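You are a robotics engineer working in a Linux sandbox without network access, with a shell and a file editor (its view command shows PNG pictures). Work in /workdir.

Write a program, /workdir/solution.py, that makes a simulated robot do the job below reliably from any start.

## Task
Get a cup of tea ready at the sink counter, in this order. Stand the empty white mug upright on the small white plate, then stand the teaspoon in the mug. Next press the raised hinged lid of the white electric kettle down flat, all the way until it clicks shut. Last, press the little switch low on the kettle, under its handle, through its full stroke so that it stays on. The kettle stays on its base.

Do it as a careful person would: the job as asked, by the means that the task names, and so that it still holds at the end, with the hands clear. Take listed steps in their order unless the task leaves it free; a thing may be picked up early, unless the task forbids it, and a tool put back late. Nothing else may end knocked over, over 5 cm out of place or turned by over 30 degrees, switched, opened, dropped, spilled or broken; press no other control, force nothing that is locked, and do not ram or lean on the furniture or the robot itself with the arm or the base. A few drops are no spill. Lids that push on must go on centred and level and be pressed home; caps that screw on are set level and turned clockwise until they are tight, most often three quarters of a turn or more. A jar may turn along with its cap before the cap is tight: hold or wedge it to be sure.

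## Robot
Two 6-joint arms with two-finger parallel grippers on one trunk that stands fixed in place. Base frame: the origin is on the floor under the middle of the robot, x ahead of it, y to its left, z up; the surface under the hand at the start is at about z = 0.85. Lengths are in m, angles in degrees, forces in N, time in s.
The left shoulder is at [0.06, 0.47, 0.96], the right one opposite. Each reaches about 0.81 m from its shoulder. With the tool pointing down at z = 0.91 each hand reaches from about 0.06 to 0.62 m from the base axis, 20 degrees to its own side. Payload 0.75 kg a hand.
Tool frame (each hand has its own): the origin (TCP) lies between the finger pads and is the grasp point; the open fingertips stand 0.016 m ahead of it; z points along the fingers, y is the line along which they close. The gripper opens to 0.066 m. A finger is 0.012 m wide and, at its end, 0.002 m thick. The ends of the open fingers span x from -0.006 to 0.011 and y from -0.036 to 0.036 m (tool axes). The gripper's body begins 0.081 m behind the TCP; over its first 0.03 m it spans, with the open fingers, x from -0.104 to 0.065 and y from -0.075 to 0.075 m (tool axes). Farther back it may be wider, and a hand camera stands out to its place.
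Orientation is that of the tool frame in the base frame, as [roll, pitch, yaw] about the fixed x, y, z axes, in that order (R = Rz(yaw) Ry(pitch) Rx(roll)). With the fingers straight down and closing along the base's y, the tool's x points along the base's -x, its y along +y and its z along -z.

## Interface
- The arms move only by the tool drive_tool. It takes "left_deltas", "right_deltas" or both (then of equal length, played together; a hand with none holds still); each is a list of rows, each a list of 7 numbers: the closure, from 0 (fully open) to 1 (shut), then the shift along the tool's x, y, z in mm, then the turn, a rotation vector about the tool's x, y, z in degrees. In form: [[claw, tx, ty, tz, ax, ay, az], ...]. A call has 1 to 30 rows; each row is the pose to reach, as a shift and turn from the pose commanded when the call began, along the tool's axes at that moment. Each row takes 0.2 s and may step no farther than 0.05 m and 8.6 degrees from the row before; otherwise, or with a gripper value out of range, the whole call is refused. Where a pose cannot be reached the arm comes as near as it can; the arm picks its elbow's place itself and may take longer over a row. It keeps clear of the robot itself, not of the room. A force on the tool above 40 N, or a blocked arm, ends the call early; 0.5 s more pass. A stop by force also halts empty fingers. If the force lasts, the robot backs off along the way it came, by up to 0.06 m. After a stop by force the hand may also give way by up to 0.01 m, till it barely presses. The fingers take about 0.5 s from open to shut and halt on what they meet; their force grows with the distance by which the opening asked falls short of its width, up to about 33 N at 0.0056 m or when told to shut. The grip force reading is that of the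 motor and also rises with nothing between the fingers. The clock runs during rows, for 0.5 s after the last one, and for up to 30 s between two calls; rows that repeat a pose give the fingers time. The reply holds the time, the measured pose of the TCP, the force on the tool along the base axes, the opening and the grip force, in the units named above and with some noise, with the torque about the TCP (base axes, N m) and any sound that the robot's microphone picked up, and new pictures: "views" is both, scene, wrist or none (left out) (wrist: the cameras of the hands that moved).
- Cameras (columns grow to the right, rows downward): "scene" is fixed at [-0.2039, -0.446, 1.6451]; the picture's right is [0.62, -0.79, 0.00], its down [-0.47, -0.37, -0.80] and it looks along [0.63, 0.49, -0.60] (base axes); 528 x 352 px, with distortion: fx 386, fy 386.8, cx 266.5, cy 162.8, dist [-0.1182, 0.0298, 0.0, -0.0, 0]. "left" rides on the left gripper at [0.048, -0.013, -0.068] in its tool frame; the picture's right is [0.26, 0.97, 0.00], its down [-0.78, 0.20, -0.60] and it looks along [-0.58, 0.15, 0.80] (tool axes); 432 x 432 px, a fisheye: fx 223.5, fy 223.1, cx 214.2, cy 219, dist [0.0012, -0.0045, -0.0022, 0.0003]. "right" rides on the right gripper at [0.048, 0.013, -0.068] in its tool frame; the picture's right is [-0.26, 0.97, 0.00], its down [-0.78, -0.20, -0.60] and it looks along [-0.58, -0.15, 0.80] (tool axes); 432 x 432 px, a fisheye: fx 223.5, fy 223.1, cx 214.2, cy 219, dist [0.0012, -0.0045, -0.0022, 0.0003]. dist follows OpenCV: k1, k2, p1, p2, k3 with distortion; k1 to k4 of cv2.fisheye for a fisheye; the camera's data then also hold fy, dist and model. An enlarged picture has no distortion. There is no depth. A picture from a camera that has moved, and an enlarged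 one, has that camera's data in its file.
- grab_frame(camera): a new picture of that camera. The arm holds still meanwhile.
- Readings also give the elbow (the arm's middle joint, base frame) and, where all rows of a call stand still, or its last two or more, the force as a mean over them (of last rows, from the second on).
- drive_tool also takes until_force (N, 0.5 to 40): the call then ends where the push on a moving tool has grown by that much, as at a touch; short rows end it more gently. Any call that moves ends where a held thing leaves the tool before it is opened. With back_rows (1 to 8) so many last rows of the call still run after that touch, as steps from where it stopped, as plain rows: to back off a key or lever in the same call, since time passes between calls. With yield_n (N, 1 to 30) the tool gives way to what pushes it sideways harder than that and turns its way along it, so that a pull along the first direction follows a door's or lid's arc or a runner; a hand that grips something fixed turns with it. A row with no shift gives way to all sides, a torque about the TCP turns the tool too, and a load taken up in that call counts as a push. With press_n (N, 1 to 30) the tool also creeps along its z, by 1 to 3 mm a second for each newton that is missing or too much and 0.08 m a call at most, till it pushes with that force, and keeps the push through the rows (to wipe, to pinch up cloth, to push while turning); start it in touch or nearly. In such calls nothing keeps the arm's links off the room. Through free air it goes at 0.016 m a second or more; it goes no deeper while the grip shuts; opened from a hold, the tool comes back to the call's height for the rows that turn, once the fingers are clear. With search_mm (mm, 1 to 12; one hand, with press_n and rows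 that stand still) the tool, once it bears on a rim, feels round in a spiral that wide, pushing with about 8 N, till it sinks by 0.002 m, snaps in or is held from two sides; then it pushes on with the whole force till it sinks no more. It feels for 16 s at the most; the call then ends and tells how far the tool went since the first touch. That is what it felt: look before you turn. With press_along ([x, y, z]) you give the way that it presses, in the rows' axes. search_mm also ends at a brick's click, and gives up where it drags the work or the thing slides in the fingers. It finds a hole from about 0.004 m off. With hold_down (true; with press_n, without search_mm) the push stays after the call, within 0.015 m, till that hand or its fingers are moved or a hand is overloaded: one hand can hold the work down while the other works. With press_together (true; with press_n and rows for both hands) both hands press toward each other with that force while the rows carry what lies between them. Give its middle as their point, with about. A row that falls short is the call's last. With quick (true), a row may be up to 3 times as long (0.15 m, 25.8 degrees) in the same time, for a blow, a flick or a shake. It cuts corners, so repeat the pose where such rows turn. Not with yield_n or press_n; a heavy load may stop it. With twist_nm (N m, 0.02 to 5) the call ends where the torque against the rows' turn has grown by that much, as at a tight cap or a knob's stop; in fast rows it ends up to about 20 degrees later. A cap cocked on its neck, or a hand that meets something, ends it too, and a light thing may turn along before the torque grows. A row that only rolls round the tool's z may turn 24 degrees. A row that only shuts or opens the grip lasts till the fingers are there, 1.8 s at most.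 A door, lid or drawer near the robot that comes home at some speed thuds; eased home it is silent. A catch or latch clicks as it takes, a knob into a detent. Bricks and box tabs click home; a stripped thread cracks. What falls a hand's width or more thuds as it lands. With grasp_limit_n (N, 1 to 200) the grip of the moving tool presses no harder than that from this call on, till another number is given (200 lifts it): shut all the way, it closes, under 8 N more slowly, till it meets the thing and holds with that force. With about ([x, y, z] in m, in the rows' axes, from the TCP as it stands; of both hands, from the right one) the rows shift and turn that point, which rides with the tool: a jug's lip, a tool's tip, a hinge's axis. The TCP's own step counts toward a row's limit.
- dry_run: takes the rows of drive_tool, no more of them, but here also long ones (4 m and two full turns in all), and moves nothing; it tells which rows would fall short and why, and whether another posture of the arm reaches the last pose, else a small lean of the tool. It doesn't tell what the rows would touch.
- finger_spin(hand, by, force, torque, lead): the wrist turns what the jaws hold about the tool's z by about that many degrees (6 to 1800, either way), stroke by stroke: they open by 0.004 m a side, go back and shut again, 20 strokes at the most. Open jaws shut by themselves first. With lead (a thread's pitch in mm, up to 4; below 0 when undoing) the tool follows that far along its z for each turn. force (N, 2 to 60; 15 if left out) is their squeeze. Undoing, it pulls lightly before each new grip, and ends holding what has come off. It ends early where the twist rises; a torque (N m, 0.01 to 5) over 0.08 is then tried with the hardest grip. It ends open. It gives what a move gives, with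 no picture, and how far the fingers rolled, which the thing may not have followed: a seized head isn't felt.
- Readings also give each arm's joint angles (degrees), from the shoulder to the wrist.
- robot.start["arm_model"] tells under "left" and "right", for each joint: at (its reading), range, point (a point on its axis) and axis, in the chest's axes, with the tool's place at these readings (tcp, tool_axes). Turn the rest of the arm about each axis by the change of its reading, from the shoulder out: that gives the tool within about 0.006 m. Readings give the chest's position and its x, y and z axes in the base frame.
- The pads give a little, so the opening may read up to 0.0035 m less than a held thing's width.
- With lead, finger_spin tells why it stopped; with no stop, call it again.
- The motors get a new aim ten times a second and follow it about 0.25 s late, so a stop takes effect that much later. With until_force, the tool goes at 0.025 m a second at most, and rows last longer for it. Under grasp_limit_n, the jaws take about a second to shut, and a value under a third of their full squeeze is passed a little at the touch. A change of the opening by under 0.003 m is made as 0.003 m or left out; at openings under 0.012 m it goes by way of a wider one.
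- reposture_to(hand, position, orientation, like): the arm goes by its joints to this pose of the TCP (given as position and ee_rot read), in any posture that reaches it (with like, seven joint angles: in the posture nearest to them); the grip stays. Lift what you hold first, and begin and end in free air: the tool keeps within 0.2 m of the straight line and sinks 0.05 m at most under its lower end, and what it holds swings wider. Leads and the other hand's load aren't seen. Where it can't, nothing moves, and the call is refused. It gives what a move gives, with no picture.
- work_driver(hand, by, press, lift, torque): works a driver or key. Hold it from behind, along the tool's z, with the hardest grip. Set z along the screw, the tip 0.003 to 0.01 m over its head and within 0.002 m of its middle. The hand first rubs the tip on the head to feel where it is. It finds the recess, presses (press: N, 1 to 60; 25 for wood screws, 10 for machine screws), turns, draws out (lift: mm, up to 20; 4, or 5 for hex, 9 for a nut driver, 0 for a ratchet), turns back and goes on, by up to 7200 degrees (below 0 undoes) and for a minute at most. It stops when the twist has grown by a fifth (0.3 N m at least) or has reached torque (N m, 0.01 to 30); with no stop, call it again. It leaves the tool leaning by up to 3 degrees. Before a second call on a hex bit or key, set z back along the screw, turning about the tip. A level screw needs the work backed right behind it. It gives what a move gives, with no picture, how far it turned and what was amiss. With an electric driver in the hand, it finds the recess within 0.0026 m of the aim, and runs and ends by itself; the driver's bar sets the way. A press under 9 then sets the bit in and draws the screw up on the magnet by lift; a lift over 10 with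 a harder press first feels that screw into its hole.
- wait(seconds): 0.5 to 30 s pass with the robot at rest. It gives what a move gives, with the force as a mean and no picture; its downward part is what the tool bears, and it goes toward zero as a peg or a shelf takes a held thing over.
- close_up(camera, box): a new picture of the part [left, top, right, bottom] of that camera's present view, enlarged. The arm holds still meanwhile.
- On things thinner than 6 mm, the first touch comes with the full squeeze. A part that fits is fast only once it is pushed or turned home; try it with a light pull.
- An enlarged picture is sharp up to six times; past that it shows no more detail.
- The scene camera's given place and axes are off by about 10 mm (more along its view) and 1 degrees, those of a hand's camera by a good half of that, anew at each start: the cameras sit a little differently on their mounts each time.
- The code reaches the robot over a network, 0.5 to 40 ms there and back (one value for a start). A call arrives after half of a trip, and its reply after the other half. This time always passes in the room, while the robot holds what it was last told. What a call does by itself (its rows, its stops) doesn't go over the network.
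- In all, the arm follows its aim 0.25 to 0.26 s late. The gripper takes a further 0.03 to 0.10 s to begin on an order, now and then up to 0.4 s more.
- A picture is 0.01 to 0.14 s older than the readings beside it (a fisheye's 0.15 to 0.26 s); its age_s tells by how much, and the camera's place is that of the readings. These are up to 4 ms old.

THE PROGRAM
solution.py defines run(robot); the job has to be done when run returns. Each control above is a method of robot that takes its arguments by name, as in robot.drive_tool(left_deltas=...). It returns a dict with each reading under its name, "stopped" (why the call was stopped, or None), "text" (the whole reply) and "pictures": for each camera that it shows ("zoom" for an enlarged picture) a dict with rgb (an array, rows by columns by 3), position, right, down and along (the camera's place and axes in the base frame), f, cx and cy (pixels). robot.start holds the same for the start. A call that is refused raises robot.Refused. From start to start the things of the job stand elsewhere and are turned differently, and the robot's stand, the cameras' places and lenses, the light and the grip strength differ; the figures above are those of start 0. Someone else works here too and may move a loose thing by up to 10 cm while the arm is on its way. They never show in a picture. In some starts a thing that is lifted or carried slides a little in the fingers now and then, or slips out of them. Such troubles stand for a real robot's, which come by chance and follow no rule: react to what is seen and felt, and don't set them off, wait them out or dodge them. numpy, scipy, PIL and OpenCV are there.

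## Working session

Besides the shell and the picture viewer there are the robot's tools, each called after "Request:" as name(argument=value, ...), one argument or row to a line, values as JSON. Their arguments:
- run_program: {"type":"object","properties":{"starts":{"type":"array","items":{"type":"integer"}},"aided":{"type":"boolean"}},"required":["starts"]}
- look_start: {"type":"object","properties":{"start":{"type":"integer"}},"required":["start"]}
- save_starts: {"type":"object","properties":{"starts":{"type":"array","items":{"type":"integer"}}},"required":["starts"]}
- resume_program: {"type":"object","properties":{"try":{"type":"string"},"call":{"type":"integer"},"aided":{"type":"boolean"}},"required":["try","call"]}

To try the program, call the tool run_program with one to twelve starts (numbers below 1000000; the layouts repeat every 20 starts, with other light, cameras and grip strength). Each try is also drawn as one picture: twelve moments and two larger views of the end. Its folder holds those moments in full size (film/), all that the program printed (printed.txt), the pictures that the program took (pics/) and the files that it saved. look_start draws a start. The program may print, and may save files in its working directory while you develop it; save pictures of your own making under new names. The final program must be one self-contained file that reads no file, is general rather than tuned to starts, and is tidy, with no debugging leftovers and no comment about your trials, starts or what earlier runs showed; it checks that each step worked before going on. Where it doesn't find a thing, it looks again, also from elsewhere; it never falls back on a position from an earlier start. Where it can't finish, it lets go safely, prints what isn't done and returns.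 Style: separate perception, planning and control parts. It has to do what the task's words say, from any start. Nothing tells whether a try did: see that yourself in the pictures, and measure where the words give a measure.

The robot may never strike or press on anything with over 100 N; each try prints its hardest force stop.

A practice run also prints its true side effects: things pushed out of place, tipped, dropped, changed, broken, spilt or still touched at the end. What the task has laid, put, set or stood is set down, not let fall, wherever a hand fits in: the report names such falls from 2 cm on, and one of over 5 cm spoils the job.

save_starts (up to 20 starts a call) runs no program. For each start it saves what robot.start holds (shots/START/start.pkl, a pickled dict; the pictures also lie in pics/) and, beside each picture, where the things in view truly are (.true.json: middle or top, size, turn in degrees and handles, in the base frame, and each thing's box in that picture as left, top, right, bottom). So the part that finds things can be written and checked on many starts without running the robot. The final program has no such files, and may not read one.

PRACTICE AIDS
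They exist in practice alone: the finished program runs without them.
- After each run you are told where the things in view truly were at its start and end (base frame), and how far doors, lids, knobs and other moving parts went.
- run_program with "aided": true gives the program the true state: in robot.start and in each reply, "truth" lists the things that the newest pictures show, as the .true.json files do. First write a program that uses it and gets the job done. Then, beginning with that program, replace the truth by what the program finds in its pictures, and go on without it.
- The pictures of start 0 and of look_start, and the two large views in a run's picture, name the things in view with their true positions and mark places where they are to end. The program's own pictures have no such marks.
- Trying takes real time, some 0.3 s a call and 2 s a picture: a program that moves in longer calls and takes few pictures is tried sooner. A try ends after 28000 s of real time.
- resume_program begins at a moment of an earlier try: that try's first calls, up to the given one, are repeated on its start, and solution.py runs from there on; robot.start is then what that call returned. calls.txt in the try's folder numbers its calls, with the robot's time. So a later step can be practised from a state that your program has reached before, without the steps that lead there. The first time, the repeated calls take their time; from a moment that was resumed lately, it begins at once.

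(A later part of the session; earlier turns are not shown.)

```bash
cd /workdir; ls; ls runs | tail -20; wc -l src/*.py; cat runs/012_start9/notes.txt | tail -80
```

```text
__pycache__
dev
pics
runs
shots
solution.py
src
start0
view
009_start0
009_start5
010_start1
010_start10
010_start15
010_start19
010_start3
010_start4
010_start7
010_start8
011_start1
011_start10
011_start15
011_start19
012_start10
012_start11
012_start12
012_start19
012_start2
012_start9
   98 src/a_head.py
  282 src/b_view.py
  109 src/c_map.py
   69 src/d_fingers.py
  132 src/e_things.py
  125 src/f_kettle.py
  140 src/g_spoon.py
   42 src/k_scene.py
   59 src/m_kin.py
  132 src/n_room.py
  235 src/o_plans.py
  202 src/p_arm.py
  427 src/q_job.py
 2052 total
[106]   rim plate [360.4, 29.5, 850.0] [0.25, 0.8, 0.68]
[106]   rim mug  [0.0, 1.0, 1.0]
[106] find_mug Mug[362.1, 33.9, 856.0] 140.0
[106] > stand_mug_on_plate
[106]     match 0.08 [9, -32, -5, -5, 13, -99]
[106] find_standing_spoon None
[106]     match 2.13 [0, 0, 0, 0, 0, 0]
[106] refind_spoon P[487.7, -323.9, 850.0]h75z[0.0, 0.0, 1.0]
[106] pick right m0.80 skew 0 pitch 0 [15.0, 23.0, 96.0, 0.0, 61.0, -60.0]
[113]   sight r 295 [3, 1, -2, 0, 0, 0] tip [477, -364, 908] open 65.9
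[113]     match 2.06 [0, -1, 0, 0, 0, 1]
[113] refind_spoon P[487.4, -325.1, 850.0]h76z[0.0, 0.0, 1.0]
[118]   sight r 238 [-1, 0, 1, 0, 0, 0] tip [475, -365, 885] open 65.9
[118]     match 2.05 [0, 1, 0, 0, 0, 0]
[118] refind_spoon P[487.7, -323.9, 850.0]h76z[0.0, 0.0, 1.0]
[127]   sight r 102 [-1, 0, 1, 0, 0, 0] tip [478, -365, 865] open 34.9
[128] !! None stopped in row 2 (right hand): the force on the tool passed its limit at 46 N (the readings are from after the stop); the commanded pose is now the measured one
[128] > recover the right arm was stopped (stopped in row 2 (right hand): the force on the tool passed its
[136]   rim plate [360.4, 29.5, 850.0] [0.25, 0.8, 0.68]
[136]   rim mug  [0.0, 1.0, 1.0]
[136] find_mug Mug[362.1, 33.9, 856.0] 140.0
[136] > stand_mug_on_plate
[136]     match 0.08 [7, -30, -9, -5, 13, -99]
[136] find_standing_spoon None
[136]     match 2.15 [0, 1, 0, 0, 0, -1]
[136] refind_spoon P[487.8, -323.9, 850.0]h75z[0.0, 0.0, 1.0]
[136] pick right m0.80 skew 0 pitch 0 [15.0, 23.0, 96.0, 0.0, 61.0, -60.0]
[143]   sight r 296 [3, 0, -1, 0, 0, 0] tip [476, -361, 909] open 65.9
[143]     match 2.05 [0, -1, 0, 0, 0, 1]
[143] refind_spoon P[487.5, -325.1, 850.0]h76z[0.0, 0.0, 1.0]
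[148]   sight r 228 [-1, 0, 1, 0, 0, 0] tip [478, -364, 885] open 65.9
[148]     match 2.10 [0, 1, 0, 0, 0, -1]
[148] refind_spoon P[487.8, -323.9, 850.0]h75z[0.0, 0.0, 1.0]
[157]   sight r 104 [-1, 0, 1, 0, 0, 0] tip [477, -366, 865] open 35.3
[158] !! None stopped in row 2 (right hand): the force on the tool passed its limit at 41 N (the readings are from after the stop); the commanded pose is now the measured one
[158] > recover the right arm was stopped (stopped in row 2 (right hand): the force on the tool passed its
[166]   rim plate [360.4, 29.5, 850.0] [0.25, 0.8, 0.68]
[166]   rim mug  [0.0, 1.0, 1.0]
[166] find_mug Mug[362.1, 33.9, 856.0] 140.0
[166] > stand_mug_on_plate
[166]     match 0.07 [9, -32, -5, -5, 13, -99]
[166] find_standing_spoon None
[166]     match 2.14 [0, 1, 0, 0, 0, -1]
[166] refind_spoon P[487.8, -323.9, 850.0]h75z[0.0, 0.0, 1.0]
[166] pick right m0.80 skew 0 pitch 0 [15.0, 23.0, 96.0, 0.0, 61.0, -60.0]
[173]   sight r 291 [3, 1, -2, 0, 0, 0] tip [479, -364, 907] open 65.9
[173]     match 2.15 [0, -1, 0, 0, 0, 1]
[173] refind_spoon P[487.5, -325.1, 850.0]h76z[0.0, 0.0, 1.0]
[178]   sight r 227 [-1, 0, 0, 0, 0, 0] tip [476, -366, 885] open 65.9
[178]     match 2.13 [1, 2, 0, 0, 0, -1]
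[178] refind_spoon P[488.1, -322.7, 850.0]h75z[0.0, 0.0, 1.0]
[187]   sight r 101 [-2, 0, 1, 0, 0, 0] tip [477, -365, 865] open 35.3
[188] !! None stopped in row 2 (right hand): the force on the tool passed its limit at 42 N (the readings are from after the stop); the commanded pose is now the measured one
[188] > recover the right arm was stopped (stopped in row 2 (right hand): the force on the tool passed its
[196]   rim plate [360.4, 29.5, 850.0] [0.25, 0.8, 0.68]
[196]   rim mug  [0.0, 1.0, 1.0]
[196] find_mug Mug[362.1, 33.9, 856.0] 140.0
[196] > stand_mug_on_plate
[196]     match 0.10 [7, -30, -9, -5, 13, -99]
[196] find_standing_spoon None
[196]     match 2.16 [0, 1, 0, 0, 0, -1]
[196] refind_spoon P[487.8, -323.9, 850.0]h75z[0.0, 0.0, 1.0]
[196] pick right m0.80 skew 0 pitch 0 [15.0, 23.0, 96.0, 0.0, 61.0, -60.0]
[203]   sight r 309 [3, 1, -3, 0, 0, 0] tip [479, -364, 912] open 65.9
[203]     match 2.20 [0, 0, 0, 0, 0, 0]
[203] refind_spoon P[487.8, -323.9, 850.0]h75z[0.0, 0.0, 1.0]
[210]   sight r 231 [-1, 0, 1, 0, 0, 0] tip [476, -363, 886] open 65.9
[210]     match 2.21 [0, 0, 0, 0, 0, 0]
[210] refind_spoon P[487.8, -323.9, 850.0]h75z[0.0, 0.0, 1.0]
[217] !! None stopped in row 2 (right hand): the force on the tool passed its limit at 43 N (the readings are from after the stop); the commanded pose is now the measured one
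[217] > recover the right arm was stopped (stopped in row 2 (right hand): the force on the tool passed its
[225]   rim plate [360.4, 29.4, 850.0] [0.25, 0.79, 0.68]
[225]   rim mug  [0.0, 1.0, 1.0]
[225] find_mug Mug[362.1, 33.9, 856.0] 140.0
[225] > stand_mug_on_plate
[225]     match 0.07 [9, -32, -5, -5, 13, -99]
[225] find_standing_spoon None
[225]     match 2.16 [0, 0, 0, 0, 0, 0]
[225] refind_spoon P[487.8, -323.9, 850.0]h75z[0.0, 0.0, 1.0]
[225] > withdraw
```

```bash
cd /workdir; cat src/q_job.py
```

```text
# ======================================================================================
# The job
# ======================================================================================

ATTEMPTS = 4
LOOKOUTS = {"left": [(0.34, 0.22, -35), (0.30, 0.05, -55)],
            "right": [(0.34, -0.35, 25), (0.30, -0.12, 50)]}
LOOKOUT_Z = 1.05
OUT_OF_SIGHT = [np.array([-92.0, -15, 87, 0, 108, 0]), np.array([-93.0, 29, 60, 0, 82, 0])]
COUNTER_GRID = Grid((0.27, -0.54), (0.66, 0.40), 0.00125)
KETTLE_GRID = Grid((0.33, -0.45), (0.65, 0.35), 0.015)


def lookout_poses(side):
    return [Pose(np.array([x, y, LOOKOUT_Z]), tilted(heading, 0)) for x, y, heading in LOOKOUTS[side]]


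class Job:
    def __init__(self, robot):
        self.scene = SceneCamera(robot)
        self.arms = {side: Arm(robot, side) for side in SHOULDER}
        self.first_views = {side: View.of(robot.start["pictures"][side]) for side in SHOULDER}
        self.room = room_blocks(None)
        self.counter = self.tiles = self.kettle = self.plate = self.mug = self.spoon = None
        self.lid = LID_OPEN

    # ---- getting about

    def blocks(self, touching=None, without=None):
        """What the arms have to keep clear of."""
        blocks = list(self.room)
        if self.kettle is not None and without != "kettle":
            blocks += kettle_blocks(self.kettle, self.lid, touching == "kettle")
        if self.plate is not None:
            blocks.append(plate_block(self.plate))
        if self.mug is not None and without != "mug":
            blocks += mug_blocks(self.mug, touching == "mug")
        if self.spoon is not None and without != "spoon":
            blocks += spoon_blocks(self.spoon)
        return blocks

    def go_home(self, arm):
        if arm.joints[0] < OUT_OF_SIGHT[0][0] + 20 and arm.side == "right":
            arm.swing(OUT_OF_SIGHT[0])
            arm.swing(HOME)
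        elif np.abs(arm.joints + arm.offset - HOME).max() > 8:
            arm.travel(HOME, self.blocks())

    def clear_the_view(self):
        """Takes both arms from between the fixed camera and the counter."""
        right = self.arms["right"]
        self.go_home(self.arms["left"])
        if np.abs(right.joints - OUT_OF_SIGHT[-1]).max() > 8:
            self.go_home(right)
            for joints in OUT_OF_SIGHT:
                right.swing(joints)

    def take_arm(self, side):
        """Gives this arm, ready to go, with the other one out of its way."""
        for arm in self.arms.values():
            if (arm.joints[0] < OUT_OF_SIGHT[0][0] + 20 and arm.side == "right") == (arm.side == side):
                self.go_home(arm)
        return self.arms[side]

    # ---- finding things

    def look_out(self, side):
        """This hand's views of the counter, one after the other."""
        arm = self.take_arm(side)
        for pose in lookout_poses(side):
            arm.travel_to(pose, self.blocks())
            yield arm.picture() if self.counter is None else arm.sight(self.counter)
        self.go_home(arm)

    def calibrate_hand(self, side):
        """Finds how the hand's camera sits, and gives its views of the counter."""
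        arm = self.arms[side]
        views = [self.first_views[side], *self.look_out(side)]
        arm.mount = calibrate_mount(views, arm.opening, arm.given_mount) or arm.given_mount
        return [view.at(view.pose @ arm.given_mount.inverse() @ arm.mount) for view in views]

    def survey(self):
        """Maps the counter and finds the kettle on it."""
        right, left = self.calibrate_hand("right"), self.calibrate_hand("left")
        self.clear_the_view()
        self.counter = self.scene.map_counter(self.scene.tiles(), right + left[1:])
        sighting = self.counter.locate(right[0])
        self.room = room_blocks(None if sighting is None else find_jug_flank(sighting.view))
        self.kettle = self.search("kettle", self.kettle_in, [self.scene.picture()])
        self.find_crockery(self.counter.tiles)
        self.spoon = self.lying_spoon_in(self.tiles)

    def search(self, name, finder, views, sides=("right", "left")):
        """What finder finds in these views, or else in the hands' views from their lookouts."""
        hands = ([view] for side in sides for view in self.look_out(side))
        for some in chain([views], hands):
            found = finder(some)
            if found is not None:
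                return found
        raise Trouble(f"the {name} was not found")

    def kettle_in(self, views):
        place = search_kettle(views[0], KETTLE_GRID)
        if views[0].hidden is not None:
            return find_kettle(views[0], place)
        return find_kettle(self.scene.close_up(box_around(place, 0.12, 0.30)), place)

    def mug_in(self, views):
        """The mug, standing on the plate or on the counter."""
        mug = find_mug(views, Grid.around(self.plate, 0.05), self.plate[2] + PLATE_FLOOR)
        return mug or find_mug(views, COUNTER_GRID)

    def lying_spoon_in(self, views):
        spoon = None
        if self.spoon is not None and not self.spoon_is_in_mug():
            spoon = refind_spoon(views, self.spoon)
        return spoon or find_spoon(views, COUNTER_GRID)

    def note_mug(self, mug):
        """Takes in a new sighting; a handle that does not show is as before if the mug is."""
        if mug.handle is None and self.mug and level_distance(mug.foot, self.mug.foot) < 0.015:
            mug = replace(mug, handle=self.mug.handle)
        self.mug = mug

    def find_crockery(self, tiles=None):
        """Finds the plate and the mug in these close-ups, or in new ones."""
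        self.clear_the_view()
        self.tiles = tiles or self.scene.tiles()
        self.plate = self.search("plate", lambda views: find_rim(
            views, PLATE_RIM, COUNTER_GRID, least=0.6), self.tiles)
        self.note_mug(self.search("mug", self.mug_in, self.tiles, ("left", "right")))

    def mug_is_on_plate(self):
        return level_distance(self.mug.foot, self.plate) < 0.016

    def follow_mug(self, arm, reach):
        """Looks with the hand for the mug near where it is taken to be."""
        view = arm.sight(self.counter)
        mug = find_mug([view], Grid.around(self.mug.foot, reach + 0.05), self.mug.foot[2],
                       0.7 if reach > 0.02 else 0.5)
        if mug is None or level_distance(mug.foot, self.mug.foot) > reach:
            raise Trouble("the mug is not where it was")
        self.note_mug(mug)

    # ---- the mug

    def stand_mug_on_plate(self):
        for _ in range(ATTEMPTS + 2):
            if not self.mug_is_on_plate():
                self.attempt(self.move_mug)
                self.find_crockery()
        if not self.mug_is_on_plate():
            raise Trouble("the mug did not come to stand on the plate")

    def hover_over_mug(self):
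        """Plans the mug's move and brings the hand over it, anew if it stands otherwise."""
        for _ in range(4):
            move = plan_mug_onto_plate(self.mug, self.plate, self.blocks(without="mug"))
            if move is None:
                raise Trouble("the mug is out of reach")
            arm, planned = self.take_arm(move.side), self.mug
            arm.open_to(FULL_OPENING)
            arm.travel_to(holding(move.grip, self.mug.rim + 0.10 * UP, move.pick_heading),
                          self.blocks())
            self.follow_mug(arm, 0.12)
            if (level_distance(self.mug.foot, planned.foot) < 0.012
                    and pinch_is_free(move.grip, move.pick_heading, self.mug)):
                return arm, move
        raise Trouble("the mug does not stay in its place")

    def move_mug(self):
        arm, move = self.hover_over_mug()
        arm.open_to(PINCH_OPENING)
        for height, reach in ((0.045, 0.02), (0.026, 0.012), (0.0, 0.008)):
            arm.settle(holding(move.grip, self.mug.rim + height * UP, move.pick_heading))
            self.follow_mug(arm, reach)
        arm.settle(holding(move.grip, self.mug.rim, move.pick_heading), 0.002)
        arm.grasp()
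        held = arm.pose.inverse() @ Pose(self.mug.rim, np.eye(3))
        lift = (COUNTER_Z + CARRY_HEIGHT + MUG_RIM.height) * UP
        start = self.mug.foot * [1, 1, 0] + lift
        arm.settle(holding(move.grip, start, move.pick_heading), 0.003, 0.006)
        held, _ = self.mug_in_hand(arm, held)
        _, path = plan_carry(move.side, move.grip, (start, move.pick_heading),
                             (move.target * [1, 1, 0] + lift, move.place_heading),
                             self.blocks(without="mug"))
        arm.glide(path)
        self.set_mug_down(arm, move, held)

    def mug_in_hand(self, arm, held):
        """The pose of the held mug's rim in the tool, and the view that shows it."""
        view = arm.sight(self.counter)
        rim = refind_rim(view, MUG_RIM, arm.pose @ held)
        if rim is None:
            raise Trouble("the mug is not in the hand")
        return arm.pose.inverse() @ rim, view

    def set_mug_down(self, arm, move, held):
        target, axes = move.target, holding(move.grip, move.target, move.place_heading).R
        for height in (0.014, 0.005):
            held, view = self.mug_in_hand(arm, held)
            self.check_plate(view)
            arm.settle(upright_over(axes, held, target + height * UP))
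        if not arm.press_down(0.016, 0.004):
            raise Trouble("the mug did not meet anything")
        swing = move.place_heading - move.pick_heading
        self.mug = Mug(target, None if self.mug.handle is None else self.mug.handle + swing)
        arm.open_to(0.012)
        arm.open_to(0.030)
        arm.glide([arm.pose.shifted(0.06 * UP)], 0.008)

    def check_plate(self, hand_view):
        """Makes sure that what shows of the plate's rim is where it was."""
        rim = Pose(self.plate + PLATE_RIM.height * UP, np.eye(3))
        for view in (hand_view, self.scene.close_up(box_around(self.plate, 0.09, 0.02))):
            middle, share = fit_standing_rim(view, PLATE_RIM, rim)
            if share > 0.3 and level_distance(middle, self.plate) < 0.006:
                return
        raise Trouble("the plate is not where it was")

    # ---- the spoon

    def stand_spoon_in_mug(self):
        for attempts_left in range(ATTEMPTS + 1, -1, -1):
            self.stand_mug_on_plate()
            self.spoon = self.search("spoon", lambda views: find_standing_spoon(views, self.mug)
                                     or self.lying_spoon_in(views), self.tiles)
            if self.spoon_is_in_mug():
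                return
            if attempts_left:
                self.attempt(self.move_spoon)
                self.find_crockery()
        raise Trouble("the spoon did not come to stand in the mug")

    def spoon_is_in_mug(self):
        return self.spoon is not None and self.spoon.p[2] > COUNTER_Z + 0.04

    def move_spoon(self):
        self.put_spoon_in(*self.pick_spoon())

    def plan_spoon(self):
        """The best pinch from which the spoon can go on into the mug."""
        blocks = self.blocks("mug", "spoon")
        for pick in plan_spoon_picks(self.spoon, self.blocks(without="spoon"))[:30]:
            if plan_spoon_axes(pick.side, spoon_in_hand(pick.pose), self.mug, blocks, 0.0):
                return pick
        raise Trouble("the spoon is out of reach")

    def hover_over_spoon(self):
        """Brings the hand over the spoon, anew if it lies otherwise; gives the pinch's pose."""
        for _ in range(4):
            pick, planned = self.plan_spoon(), self.spoon
            arm = self.take_arm(pick.side)
            arm.open_to(FULL_OPENING)
            arm.travel_to(pick.pose.shifted(0.07 * UP), self.blocks())
            seen = self.lying_spoon_in([arm.sight(self.counter)])
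            if seen is None:
                raise Trouble("the spoon is not where it was")
            self.spoon = seen
            if is_near(seen, planned, 0.008, 5):
                return arm, seen @ planned.inverse() @ pick.pose
        raise Trouble("the spoon does not stay in its place")

    def pick_spoon(self):
        """Takes the spoon by its handle; gives the arm and the spoon's pose in its tool."""
        arm, pick = self.hover_over_spoon()
        arm.settle(pick.shifted(0.035 * UP))
        if refind_spoon([arm.sight(self.counter)], self.spoon) is None:
            raise Trouble("the spoon is not where it was")
        arm.open_to(PINCH_OPENING)
        arm.settle(pick.shifted(0.010 * UP))
        arm.sight(self.counter)
        arm.settle(pick.shifted(0.005 * UP))
        for _ in range(3):
            arm.press_down(arm.pose.p[2] - pick.p[2] + 0.001, 0.0025, step=0.002)
            if arm.pose.p[2] - pick.p[2] < 0.0022:
                break
        else:
            raise Trouble("the fingers do not get down to the counter")
        arm.grasp()
        self.check_grip(arm)
        held = spoon_in_hand(arm.pose)
        arm.load = spoon_balls(held)
        arm.glide([pick.shifted(0.04 * UP)], 0.006)
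        return arm, held

    def check_grip(self, arm):
        if not arm.is_holding:
            raise Trouble("the spoon is not in the hand")

    def put_spoon_in(self, arm, held):
        blocks = self.blocks(without="spoon")
        way = plan_spoon_axes(arm.side, held, self.mug, self.blocks("mug", "spoon"), arm.joints[5])
        if way is None:
            raise Trouble("the mug is out of the spoon's reach")
        _, axes = way
        lookout = spoon_lookout(axes, self.mug)
        arm.roll_if_clear(joints_for(arm.side, lookout)[5], blocks)
        arm.travel_to(lookout, blocks)
        self.check_grip(arm)
        self.follow_mug(arm, 0.015)
        over, inside, floor = spoon_path(axes, held, self.mug)
        arm.travel_to(over.shifted(0.025 * UP), self.blocks(without="spoon"))
        arm.settle(over, 0.002)
        self.check_grip(arm)
        arm.glide([inside, floor.shifted(0.012 * UP)], 0.008)
        arm.settle(floor.shifted(0.007 * UP), 0.002, 0.008)
        arm.press_down(0.008, 0.002, step=0.002)
        arm.open_to(0.03)
        arm.glide([arm.pose.shifted(-0.07 * axes[:, 2] + 0.02 * UP)], 0.008)

    # ---- the kettle

    def face_kettle(self, push):
        """Looks at the kettle with the hand that will push it, and shuts the fingers."""
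        arm = self.take_arm(push.side)
        arm.open_to(FULL_OPENING)
        heading = heading_of(-self.kettle.R[:, 0]) + push.flank * 62
        place = self.kettle.apply([0.07, 0, 0.225]) - 0.20 * level(heading)
        arm.travel_to(Pose(place, tilted(heading, 15)), self.blocks())
        view = arm.sight(self.counter)
        kettle = refine_kettle([view], self.kettle)
        if kettle is None:
            self.clear_the_view()
            self.kettle = self.search("kettle", self.kettle_in, [self.scene.picture()])
            raise Trouble("the kettle is not where it was")
        self.kettle = kettle
        return arm, view

    def shut_lid(self):
        for _ in range(ATTEMPTS):
            push = plan_lid_push(self.kettle, self.blocks(without="kettle")
                                 + kettle_blocks(self.kettle, 0, True))
            if push is None:
                raise Trouble("the kettle's lid is out of reach")
            try:
                clicked = self.press_lid(push)
                _, view = self.face_kettle(push)
                self.lid = lid_angle(view, self.kettle)
                if clicked:
                    return
            except Trouble as trouble:
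                self.recover(trouble)
        raise Trouble("the kettle's lid did not click shut")

    def press_lid(self, push):
        """Tips the lid over and presses it home; tells whether it clicked."""
        arm, _ = self.face_kettle(push)
        arm.open_to(0)
        start = lid_push_pose(push, self.kettle, LID_OPEN, 0.045)
        arm.travel_to(start, self.blocks())
        arm.sounds.clear()
        arm.glide([lid_push_pose(push, self.kettle, angle) for angle in np.linspace(88, 8, 9)], 0.006)
        self.lid = 0.0
        arm.settle(lid_push_pose(push, self.kettle, 8), 0.003)
        arm.press_down(0.03, 0.034, arm.heard_click)
        arm.glide([lid_push_pose(push, self.kettle, 0, 0.045)], 0.008)
        return arm.heard_click()

    def switch_on(self):
        for _ in range(ATTEMPTS):
            push = plan_switch_push(self.kettle, self.blocks("kettle"))
            if push is None:
                raise Trouble("the kettle's switch is out of reach")
            try:
                self.press_switch(push)
                _, view = self.face_kettle(push)
                if lamp_is_lit(view, self.kettle):
                    return
            except Trouble as trouble:
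                self.recover(trouble)
        raise Trouble("the kettle's switch did not stay on")

    def press_switch(self, push):
        arm = self.take_arm(push.side)
        arm.travel_to(switch_push_pose(push, self.kettle, 0.006, 0.10), self.blocks())
        arm.sight(self.counter)
        arm.open_to(0)
        arm.settle(switch_push_pose(push, self.kettle, 0.006, 0.035))
        arm.sight(self.counter)
        arm.settle(switch_push_pose(push, self.kettle, 0.006, 0.020))
        arm.settle(switch_push_pose(push, self.kettle, 0.006), 0.002, 0.005)
        arm.sounds.clear()
        arm.press_down(0.026, 0.030, arm.heard_click)
        arm.glide([switch_push_pose(push, self.kettle, 0.002, 0.005),
                   switch_push_pose(push, self.kettle, 0.004, 0.08)], 0.008)

    # ---- trouble, and the end

    def attempt(self, move, *arguments):
        """Gives what the move gives, or None after recovering from trouble in it."""
        try:
            return move(*arguments)
        except Trouble as trouble:
            self.recover(trouble)

    def recover(self, trouble):
        """Puts back what a hand still holds, and draws the hands away from things."""
        print(f"Beginning this step again, because {trouble}.")
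        for arm in self.arms.values():
            if arm.is_at(HOME) or arm.is_at(OUT_OF_SIGHT[-1]):
                continue
            try:
                if arm.is_holding:
                    arm.put_back()
            finally:
                arm.back_off(0.07)

    def withdraw(self):
        for arm in self.arms.values():
            self.go_home(arm)


def run(robot):
    job = Job(robot)
    steps = [("finding the things", job.survey),
             ("standing the mug on the plate", job.stand_mug_on_plate),
             ("standing the spoon in the mug", job.stand_spoon_in_mug),
             ("shutting the kettle's lid", job.shut_lid),
             ("switching the kettle on", job.switch_on)]
    for index, (_, step) in enumerate(steps):
        try:
            step()
        except (Trouble, robot.Refused) as trouble:
            print(f"Not done, because {trouble}: " + "; ".join(name for name, _ in steps[index:]))
            break
    job.withdraw()
```

```bash
cd /workdir; cat src/p_arm.py; cat src/a_head.py
```

```text
# ======================================================================================
# Control: one arm
# ======================================================================================

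DEAD_BAND = np.array([0.17, 0.90, 0.40, 0.20, 0.25, 0.20])
ROWS_PER_CALL = 14
PRESS_STEP = 0.003


class Trouble(Exception):
    """A step did not work out."""


class Stopped(Trouble):
    """The robot ended a move early."""


class Arm:
    """Moves a hand to true poses, allowing for its joints' offsets and friction."""

    def __init__(self, robot, side):
        self.robot, self.side = robot, side
        self.offset = np.zeros(6)
        self.lead = np.zeros(6)
        self.claw = 0.0
        self.sounds, self.trail, self.load = [], [], ()
        self.reply = robot.start
        self.given_mount = self.read_pose.inverse() @ View.of(robot.start["pictures"][side]).pose
        self.mount = self.given_mount

    @property
    def read_pose(self):
        return Pose(np.array(self.reply[f"{self.side}_position"], float),
                    euler("xyz", self.reply[f"{self.side}_ee_rot"]))

    @property
    def joints(self):
        """The joint angles as read."""
        return joints_for(self.side, self.read_pose)

    @property
    def pose(self):
        return self.pose_at(self.joints)

    @property
    def opening(self):
        return float(self.reply[f"{self.side}_gripper_width"])

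    @property
    def is_holding(self):
        return self.claw == 1 and self.opening > 0.002

    def is_at(self, joints):
        return np.abs(self.joints - joints).max() < 12

    def pose_at(self, joints):
        return tool_pose(self.side, joints + self.offset)

    def joints_at(self, pose):
        return wrap(joints_for(self.side, pose) - self.offset)

    def is_truly_at(self, pose):
        self.offset = wrap(joints_for(self.side, pose) - self.joints)

    def _send(self, rows, **options):
        self.reply = self.robot.drive_tool(**{f"{self.side}_deltas": rows}, views="none", **options)
        self.sounds.append(str(self.reply.get("heard")))

    def _drive(self, path, hold):
        """One call along joint angles; each joint's command leads it by its dead band."""
        previous, lead = self.joints, self.lead
        origin = tool_pose(self.side, previous + lead).inverse()
        rows = []
        for joints in path:
            change = joints - previous
            lead = np.where(np.abs(change) > 0.04, DEAD_BAND * np.sign(change), lead)
            previous = np.where(np.abs(change) > 0.04, joints, previous)
            step = origin @ tool_pose(self.side, joints + lead)
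            rows.append([self.claw, *(1000 * step.p), *turn_of(step.R)])
        rows = np.array(rows + rows[-1:] * hold).tolist()
        self._send(rows)
        self.lead = np.clip(path[-1] + lead - self.joints, -DEAD_BAND, DEAD_BAND)
        if self.reply["stopped"]:
            self.lead = np.zeros(6)
        return self.reply["stopped"]

    def follow(self, path):
        """Runs along joint angles, a row each."""
        for first in range(0, len(path), ROWS_PER_CALL):
            last = first + ROWS_PER_CALL >= len(path)
            stopped = self._drive(path[first:first + ROWS_PER_CALL], int(last))
            if stopped:
                raise Stopped(f"the {self.side} arm was stopped ({stopped})")
            self.trail.extend(path[first:first + ROWS_PER_CALL])

    def swing(self, joints):
        """Moves all joints evenly to these angles."""
        start = self.joints
        poses = [tool_pose(self.side, q) for q in np.linspace(start, joints, 25)]
        steps = np.array([a.step_to(b) for a, b in zip(poses, poses[1:])])
        rows = 24 * max(np.linalg.norm(steps[:, :3], axis=1).max() / 0.028,
                        np.linalg.norm(steps[:, 3:], axis=1).max() / 5.5,
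                        np.abs(joints - start).max() / 24 / 10)
        self.follow(np.linspace(start, joints, int(rows) + 2)[1:])

    def travel(self, goal, blocks):
        """Swings to true joint angles by a way that keeps clear of the blocks."""
        route = plan_route(self.side, self.joints + self.offset, goal, blocks, self.opening, self.load)
        if route is None:
            raise Trouble(f"the {self.side} arm has no clear way")
        for joints in route:
            self.swing(np.clip(joints - self.offset, JOINT_LOW - 4, JOINT_HIGH + 4))

    def travel_to(self, pose, blocks):
        self.travel(joints_for(self.side, pose), blocks)

    def roll_if_clear(self, roll, blocks):
        """Turns the last joint to this true angle where the hand is, if it has room to."""
        here = self.joints + self.offset
        route = [here, np.r_[here[:5], roll]]
        if route_clearance(self.side, route, blocks, self.opening, self.load) > 0.015:
            self.swing(route[1] - self.offset)

    def glide(self, poses, stride=0.012):
        """Moves the tool along straight lines through these poses, stride in each row."""
        path = []
        for a, b in zip([self.pose] + poses, poses):
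            step = a.step_to(b)
            rows = int(max(np.linalg.norm(step[:3]) / stride, np.linalg.norm(step[3:]) / 4.0)) + 1
            path += [self.joints_at(a.towards(b, k / rows)) for k in range(1, rows + 1)]
        self.follow(path)

    def settle(self, pose, tolerance=0.0015, stride=0.012):
        """Glides to the pose and corrects it until the readings show it reached."""
        for _ in range(6):
            left = self.pose.step_to(pose)
            if np.linalg.norm(left[:3]) < tolerance and np.linalg.norm(left[3:]) < 1.0:
                return
            self.glide([pose], stride)
        if np.linalg.norm(self.pose.p - pose.p) > tolerance + 0.004:
            raise Trouble(f"the {self.side} hand did not get to its place")

    def press_down(self, depth, give, until=lambda: False, step=PRESS_STEP):
        """Goes straight down in steps, by depth at most, until the arm has given way by give
        or until() holds, then takes the push back. Tells whether one of these ended it."""
        start, behind, ended = self.pose, 0.0, False
        while start.p[2] - self.pose.p[2] < depth and not ended:
            aim = start.shifted((self.pose.p[2] - start.p[2] - step) * UP)
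            self.glide([aim])
            short = self.pose.p[2] - aim.p[2]
            behind = behind + short if short > 0.4 * step else max(behind + short, 0) / 2
            ended = until() or behind >= give
        self._send([[self.claw, *(1000 * behind * UP @ self.read_pose.R), 0.0, 0.0, 0.0]])
        return ended

    def heard_click(self):
        return any("click" in sound for sound in self.sounds)

    def hold(self, rows=1):
        self._send([[self.claw] + [0.0] * 6] * rows)

    def open_to(self, opening):
        self.claw = float(np.clip(1 - opening / FULL_OPENING, 0, 1))
        self.load = ()
        self.hold(4)

    def grasp(self):
        """Shuts the fingers slowly."""
        self.claw = 1.0
        self._send([[1.0] + [0.0] * 6] * 6, grasp_limit_n=100)
        self.trail = [self.joints]

    def put_back(self):
        """Takes what it holds back the way it came, and lets go of it there."""
        way = self.trail[::-1]
        self.swing(way[0])
        self.follow(way)
        self.open_to(PINCH_OPENING)

    def back_off(self, distance):
        self.glide([self.pose.shifted(-distance * self.pose.R[:, 2])], 0.008)

    def picture(self):
        """The hand camera's view, placed by the arm's present estimate."""
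        self.hold()
        view = View.of(self.robot.grab_frame(camera=self.side)["pictures"][self.side])
        return self.placed(view)

    def placed(self, view):
        return replace(view, pose=self.pose @ self.mount,
                       hidden=finger_mask(view, self.mount, self.opening))

    def sight(self, counter):
        """Takes a picture, learns from it where the hand truly is, and gives the view."""
        view = self.picture()
        sighting = counter.locate(view)
        if sighting is None:
            return view
        self.is_truly_at(sighting.view.pose @ self.mount.inverse())
        return sighting.view


"""Tea at the sink counter: mug on plate, teaspoon in mug, kettle lid shut, kettle on.

The fixed camera maps the counter and finds the things on it. The arms read their own pose
only roughly, so each hand is located by matching the speckle in its camera's picture to
that map. Lengths are in m and angles in degrees. The parts are: geometry, perception,
planning, control and the job itself.
"""
from dataclasses import dataclass, replace
from itertools import chain, product

import cv2
import numpy as np
from scipy import ndimage
from scipy.optimize import least_squares, minimize
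from scipy.spatial.transform import Rotation

# ======================================================================================
# Geometry
# ======================================================================================

UP = np.array([0.0, 0.0, 1.0])
COUNTER_Z = 0.85


def unit(v):
    v = np.asarray(v, float)
    return v / np.linalg.norm(v, axis=-1, keepdims=True)


def turn(rotvec):
    """Rotation matrix of a rotation vector."""
    return Rotation.from_rotvec(np.asarray(rotvec, float), degrees=True).as_matrix()


def turn_of(matrix):
    """Rotation vector of a rotation matrix."""
    return Rotation.from_matrix(matrix).as_rotvec(degrees=True)


def level(heading):
    """Level unit vector(s) with this heading."""
    a = np.radians(heading)
    return np.stack([np.cos(a), np.sin(a), np.zeros_like(a)], axis=-1)


def heading_of(v):
    return float(np.degrees(np.arctan2(v[1], v[0])))


def angle_between(a, b):
    return float(np.degrees(np.arccos(np.clip(unit(a) @ unit(b), -1, 1))))


def wrap(angle):
    return (angle + 180.0) % 360.0 - 180.0


def level_distance(a, b):
    return np.linalg.norm((np.asarray(a) - b)[..., :2], axis=-1)


@dataclass(frozen=True)
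class Pose:
    """A place p and axes R (as columns)."""
    p: np.ndarray
    R: np.ndarray

    def __matmul__(self, other):
        return Pose(self.apply(other.p), self.R @ other.R)

    def apply(self, points):
        return np.asarray(points, float) @ self.R.T + self.p

    def inverse(self):
        return Pose(-self.R.T @ self.p, self.R.T)

    def shifted(self, shift):
        return Pose(self.p + shift, self.R)

    def nudged(self, step):
        """Shifted by step[:3] and turned on the spot by step[3:], in the outer axes."""
        return Pose(self.p + step[:3], turn(step[3:]) @ self.R)

    def slid(self, x, y, swing):
        return self.nudged(np.array([x, y, 0, 0, 0, swing]))

    def step_to(self, other):
        return np.r_[other.p - self.p, turn_of(other.R @ self.R.T)]

    def towards(self, other, share):
        return self.nudged(share * self.step_to(other))


def is_near(a, b, distance, angle):
    step = a.step_to(b)
    return np.linalg.norm(step[:3]) < distance and np.linalg.norm(step[3:]) < angle
```

```bash
cd /workdir; cat dev/t31.py; grep -n "" runs/012_start9/calls.txt | sed -n 1,5p; python3 dev/t31.py 012_start9 0 10000 right 2>&1 | awk '/stop|force on the tool|passed/{print NR": "$0}' | head; ls runs/012_start9
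```

```text
exec(open('/workdir/dev/lib.py').read())
run=sys.argv[1]; s,log,keeps=rec(run); h=sys.argv[4] if len(sys.argv)>4 else 'right'
for i in range(int(sys.argv[2]),int(sys.argv[3])+1):
    n,kw,r=log[i-1]
    if n!='drive_tool': print(i,n); continue
    P=read_pose(r,h); print(i,'t%.1f'%r['time'],np.round(kw.get(h+'_deltas',[[0]])[-1],1),len(kw.get(h+'_deltas',[])),'tip',(1000*P.apply(FINGERTIP)).round(1),'F',r[h+'_wrist_force'],'T',r[h+'_wrist_torque'],'w',r[h+'_gripper_width'],r[h+'_grip_force'],str(r['stopped'])[:300])
1:1 2.2 s drive_tool
2:2 2.9 s drive_tool
3:3 3.0 s grab_frame
4:4 5.7 s drive_tool
5:5 6.5 s drive_tool
99: 98 t138.2 [ 0.5  1.9  2.3 11.1 -0.3  0.5 -0.6] 2 tip [ 475.2 -360.9  850.4] F [2.6, 0.7, 4.3] T [0.04, -0.08, 0.06] w 0.0346 2.3 stopped in row 2 (right hand): the force on the tool passed its limit at 46 N (the readings are from after the stop); the commanded pose is now the measured one
129: 128 t181.4 [ 0.5 -0.2  0.5  9.5 -0.1  0.6 -0.1] 2 tip [ 475.6 -363.   850.6] F [1.4, 1.7, 6.3] T [-0.04, 0.04, -0.03] w 0.0349 3.1 stopped in row 2 (right hand): the force on the tool passed its limit at 46 N (the readings are from after the stop); the commanded pose is now the measured one
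159: 158 t224.9 [ 0.5 -1.   0.4  9.5 -0.3  0.2 -0.1] 2 tip [ 475.2 -363.4  850.5] F [3.9, 1.4, 5.0] T [-0.04, 0.18, 0.09] w 0.0346 2.4 stopped in row 2 (right hand): the force on the tool passed its limit at 41 N (the readings are from after the stop); the commanded pose is now the measured one
189: 188 t267.9 [ 0.5 -3.6 -4.   6.2  0.1 -0.2  0.2] 2 tip [ 475.4 -362.9  850.7] F [5.4, 1.7, 6.9] T [-0.01, 0.14, 0.04] w 0.0349 3.1 stopped in row 2 (right hand): the force on the tool passed its limit at 42 N (the readings are from after the stop); the commanded pose is now the measured one
218: 217 t311.5 [ 0.5 -0.5  0.6  3.5 -0.3 -0.2  0.4] 2 tip [ 474.1 -361.4  850.7] F [2.9, 0.7, 5.5] T [0.03, 0.04, 0.12] w 0.0349 3.2 stopped in row 2 (right hand): the force on the tool passed its limit at 43 N (the readings are from after the stop); the commanded pose is now the measured one
calls.txt
film
film.png
notes.txt
pics
printed.txt
rec.pkl
solution.py
```

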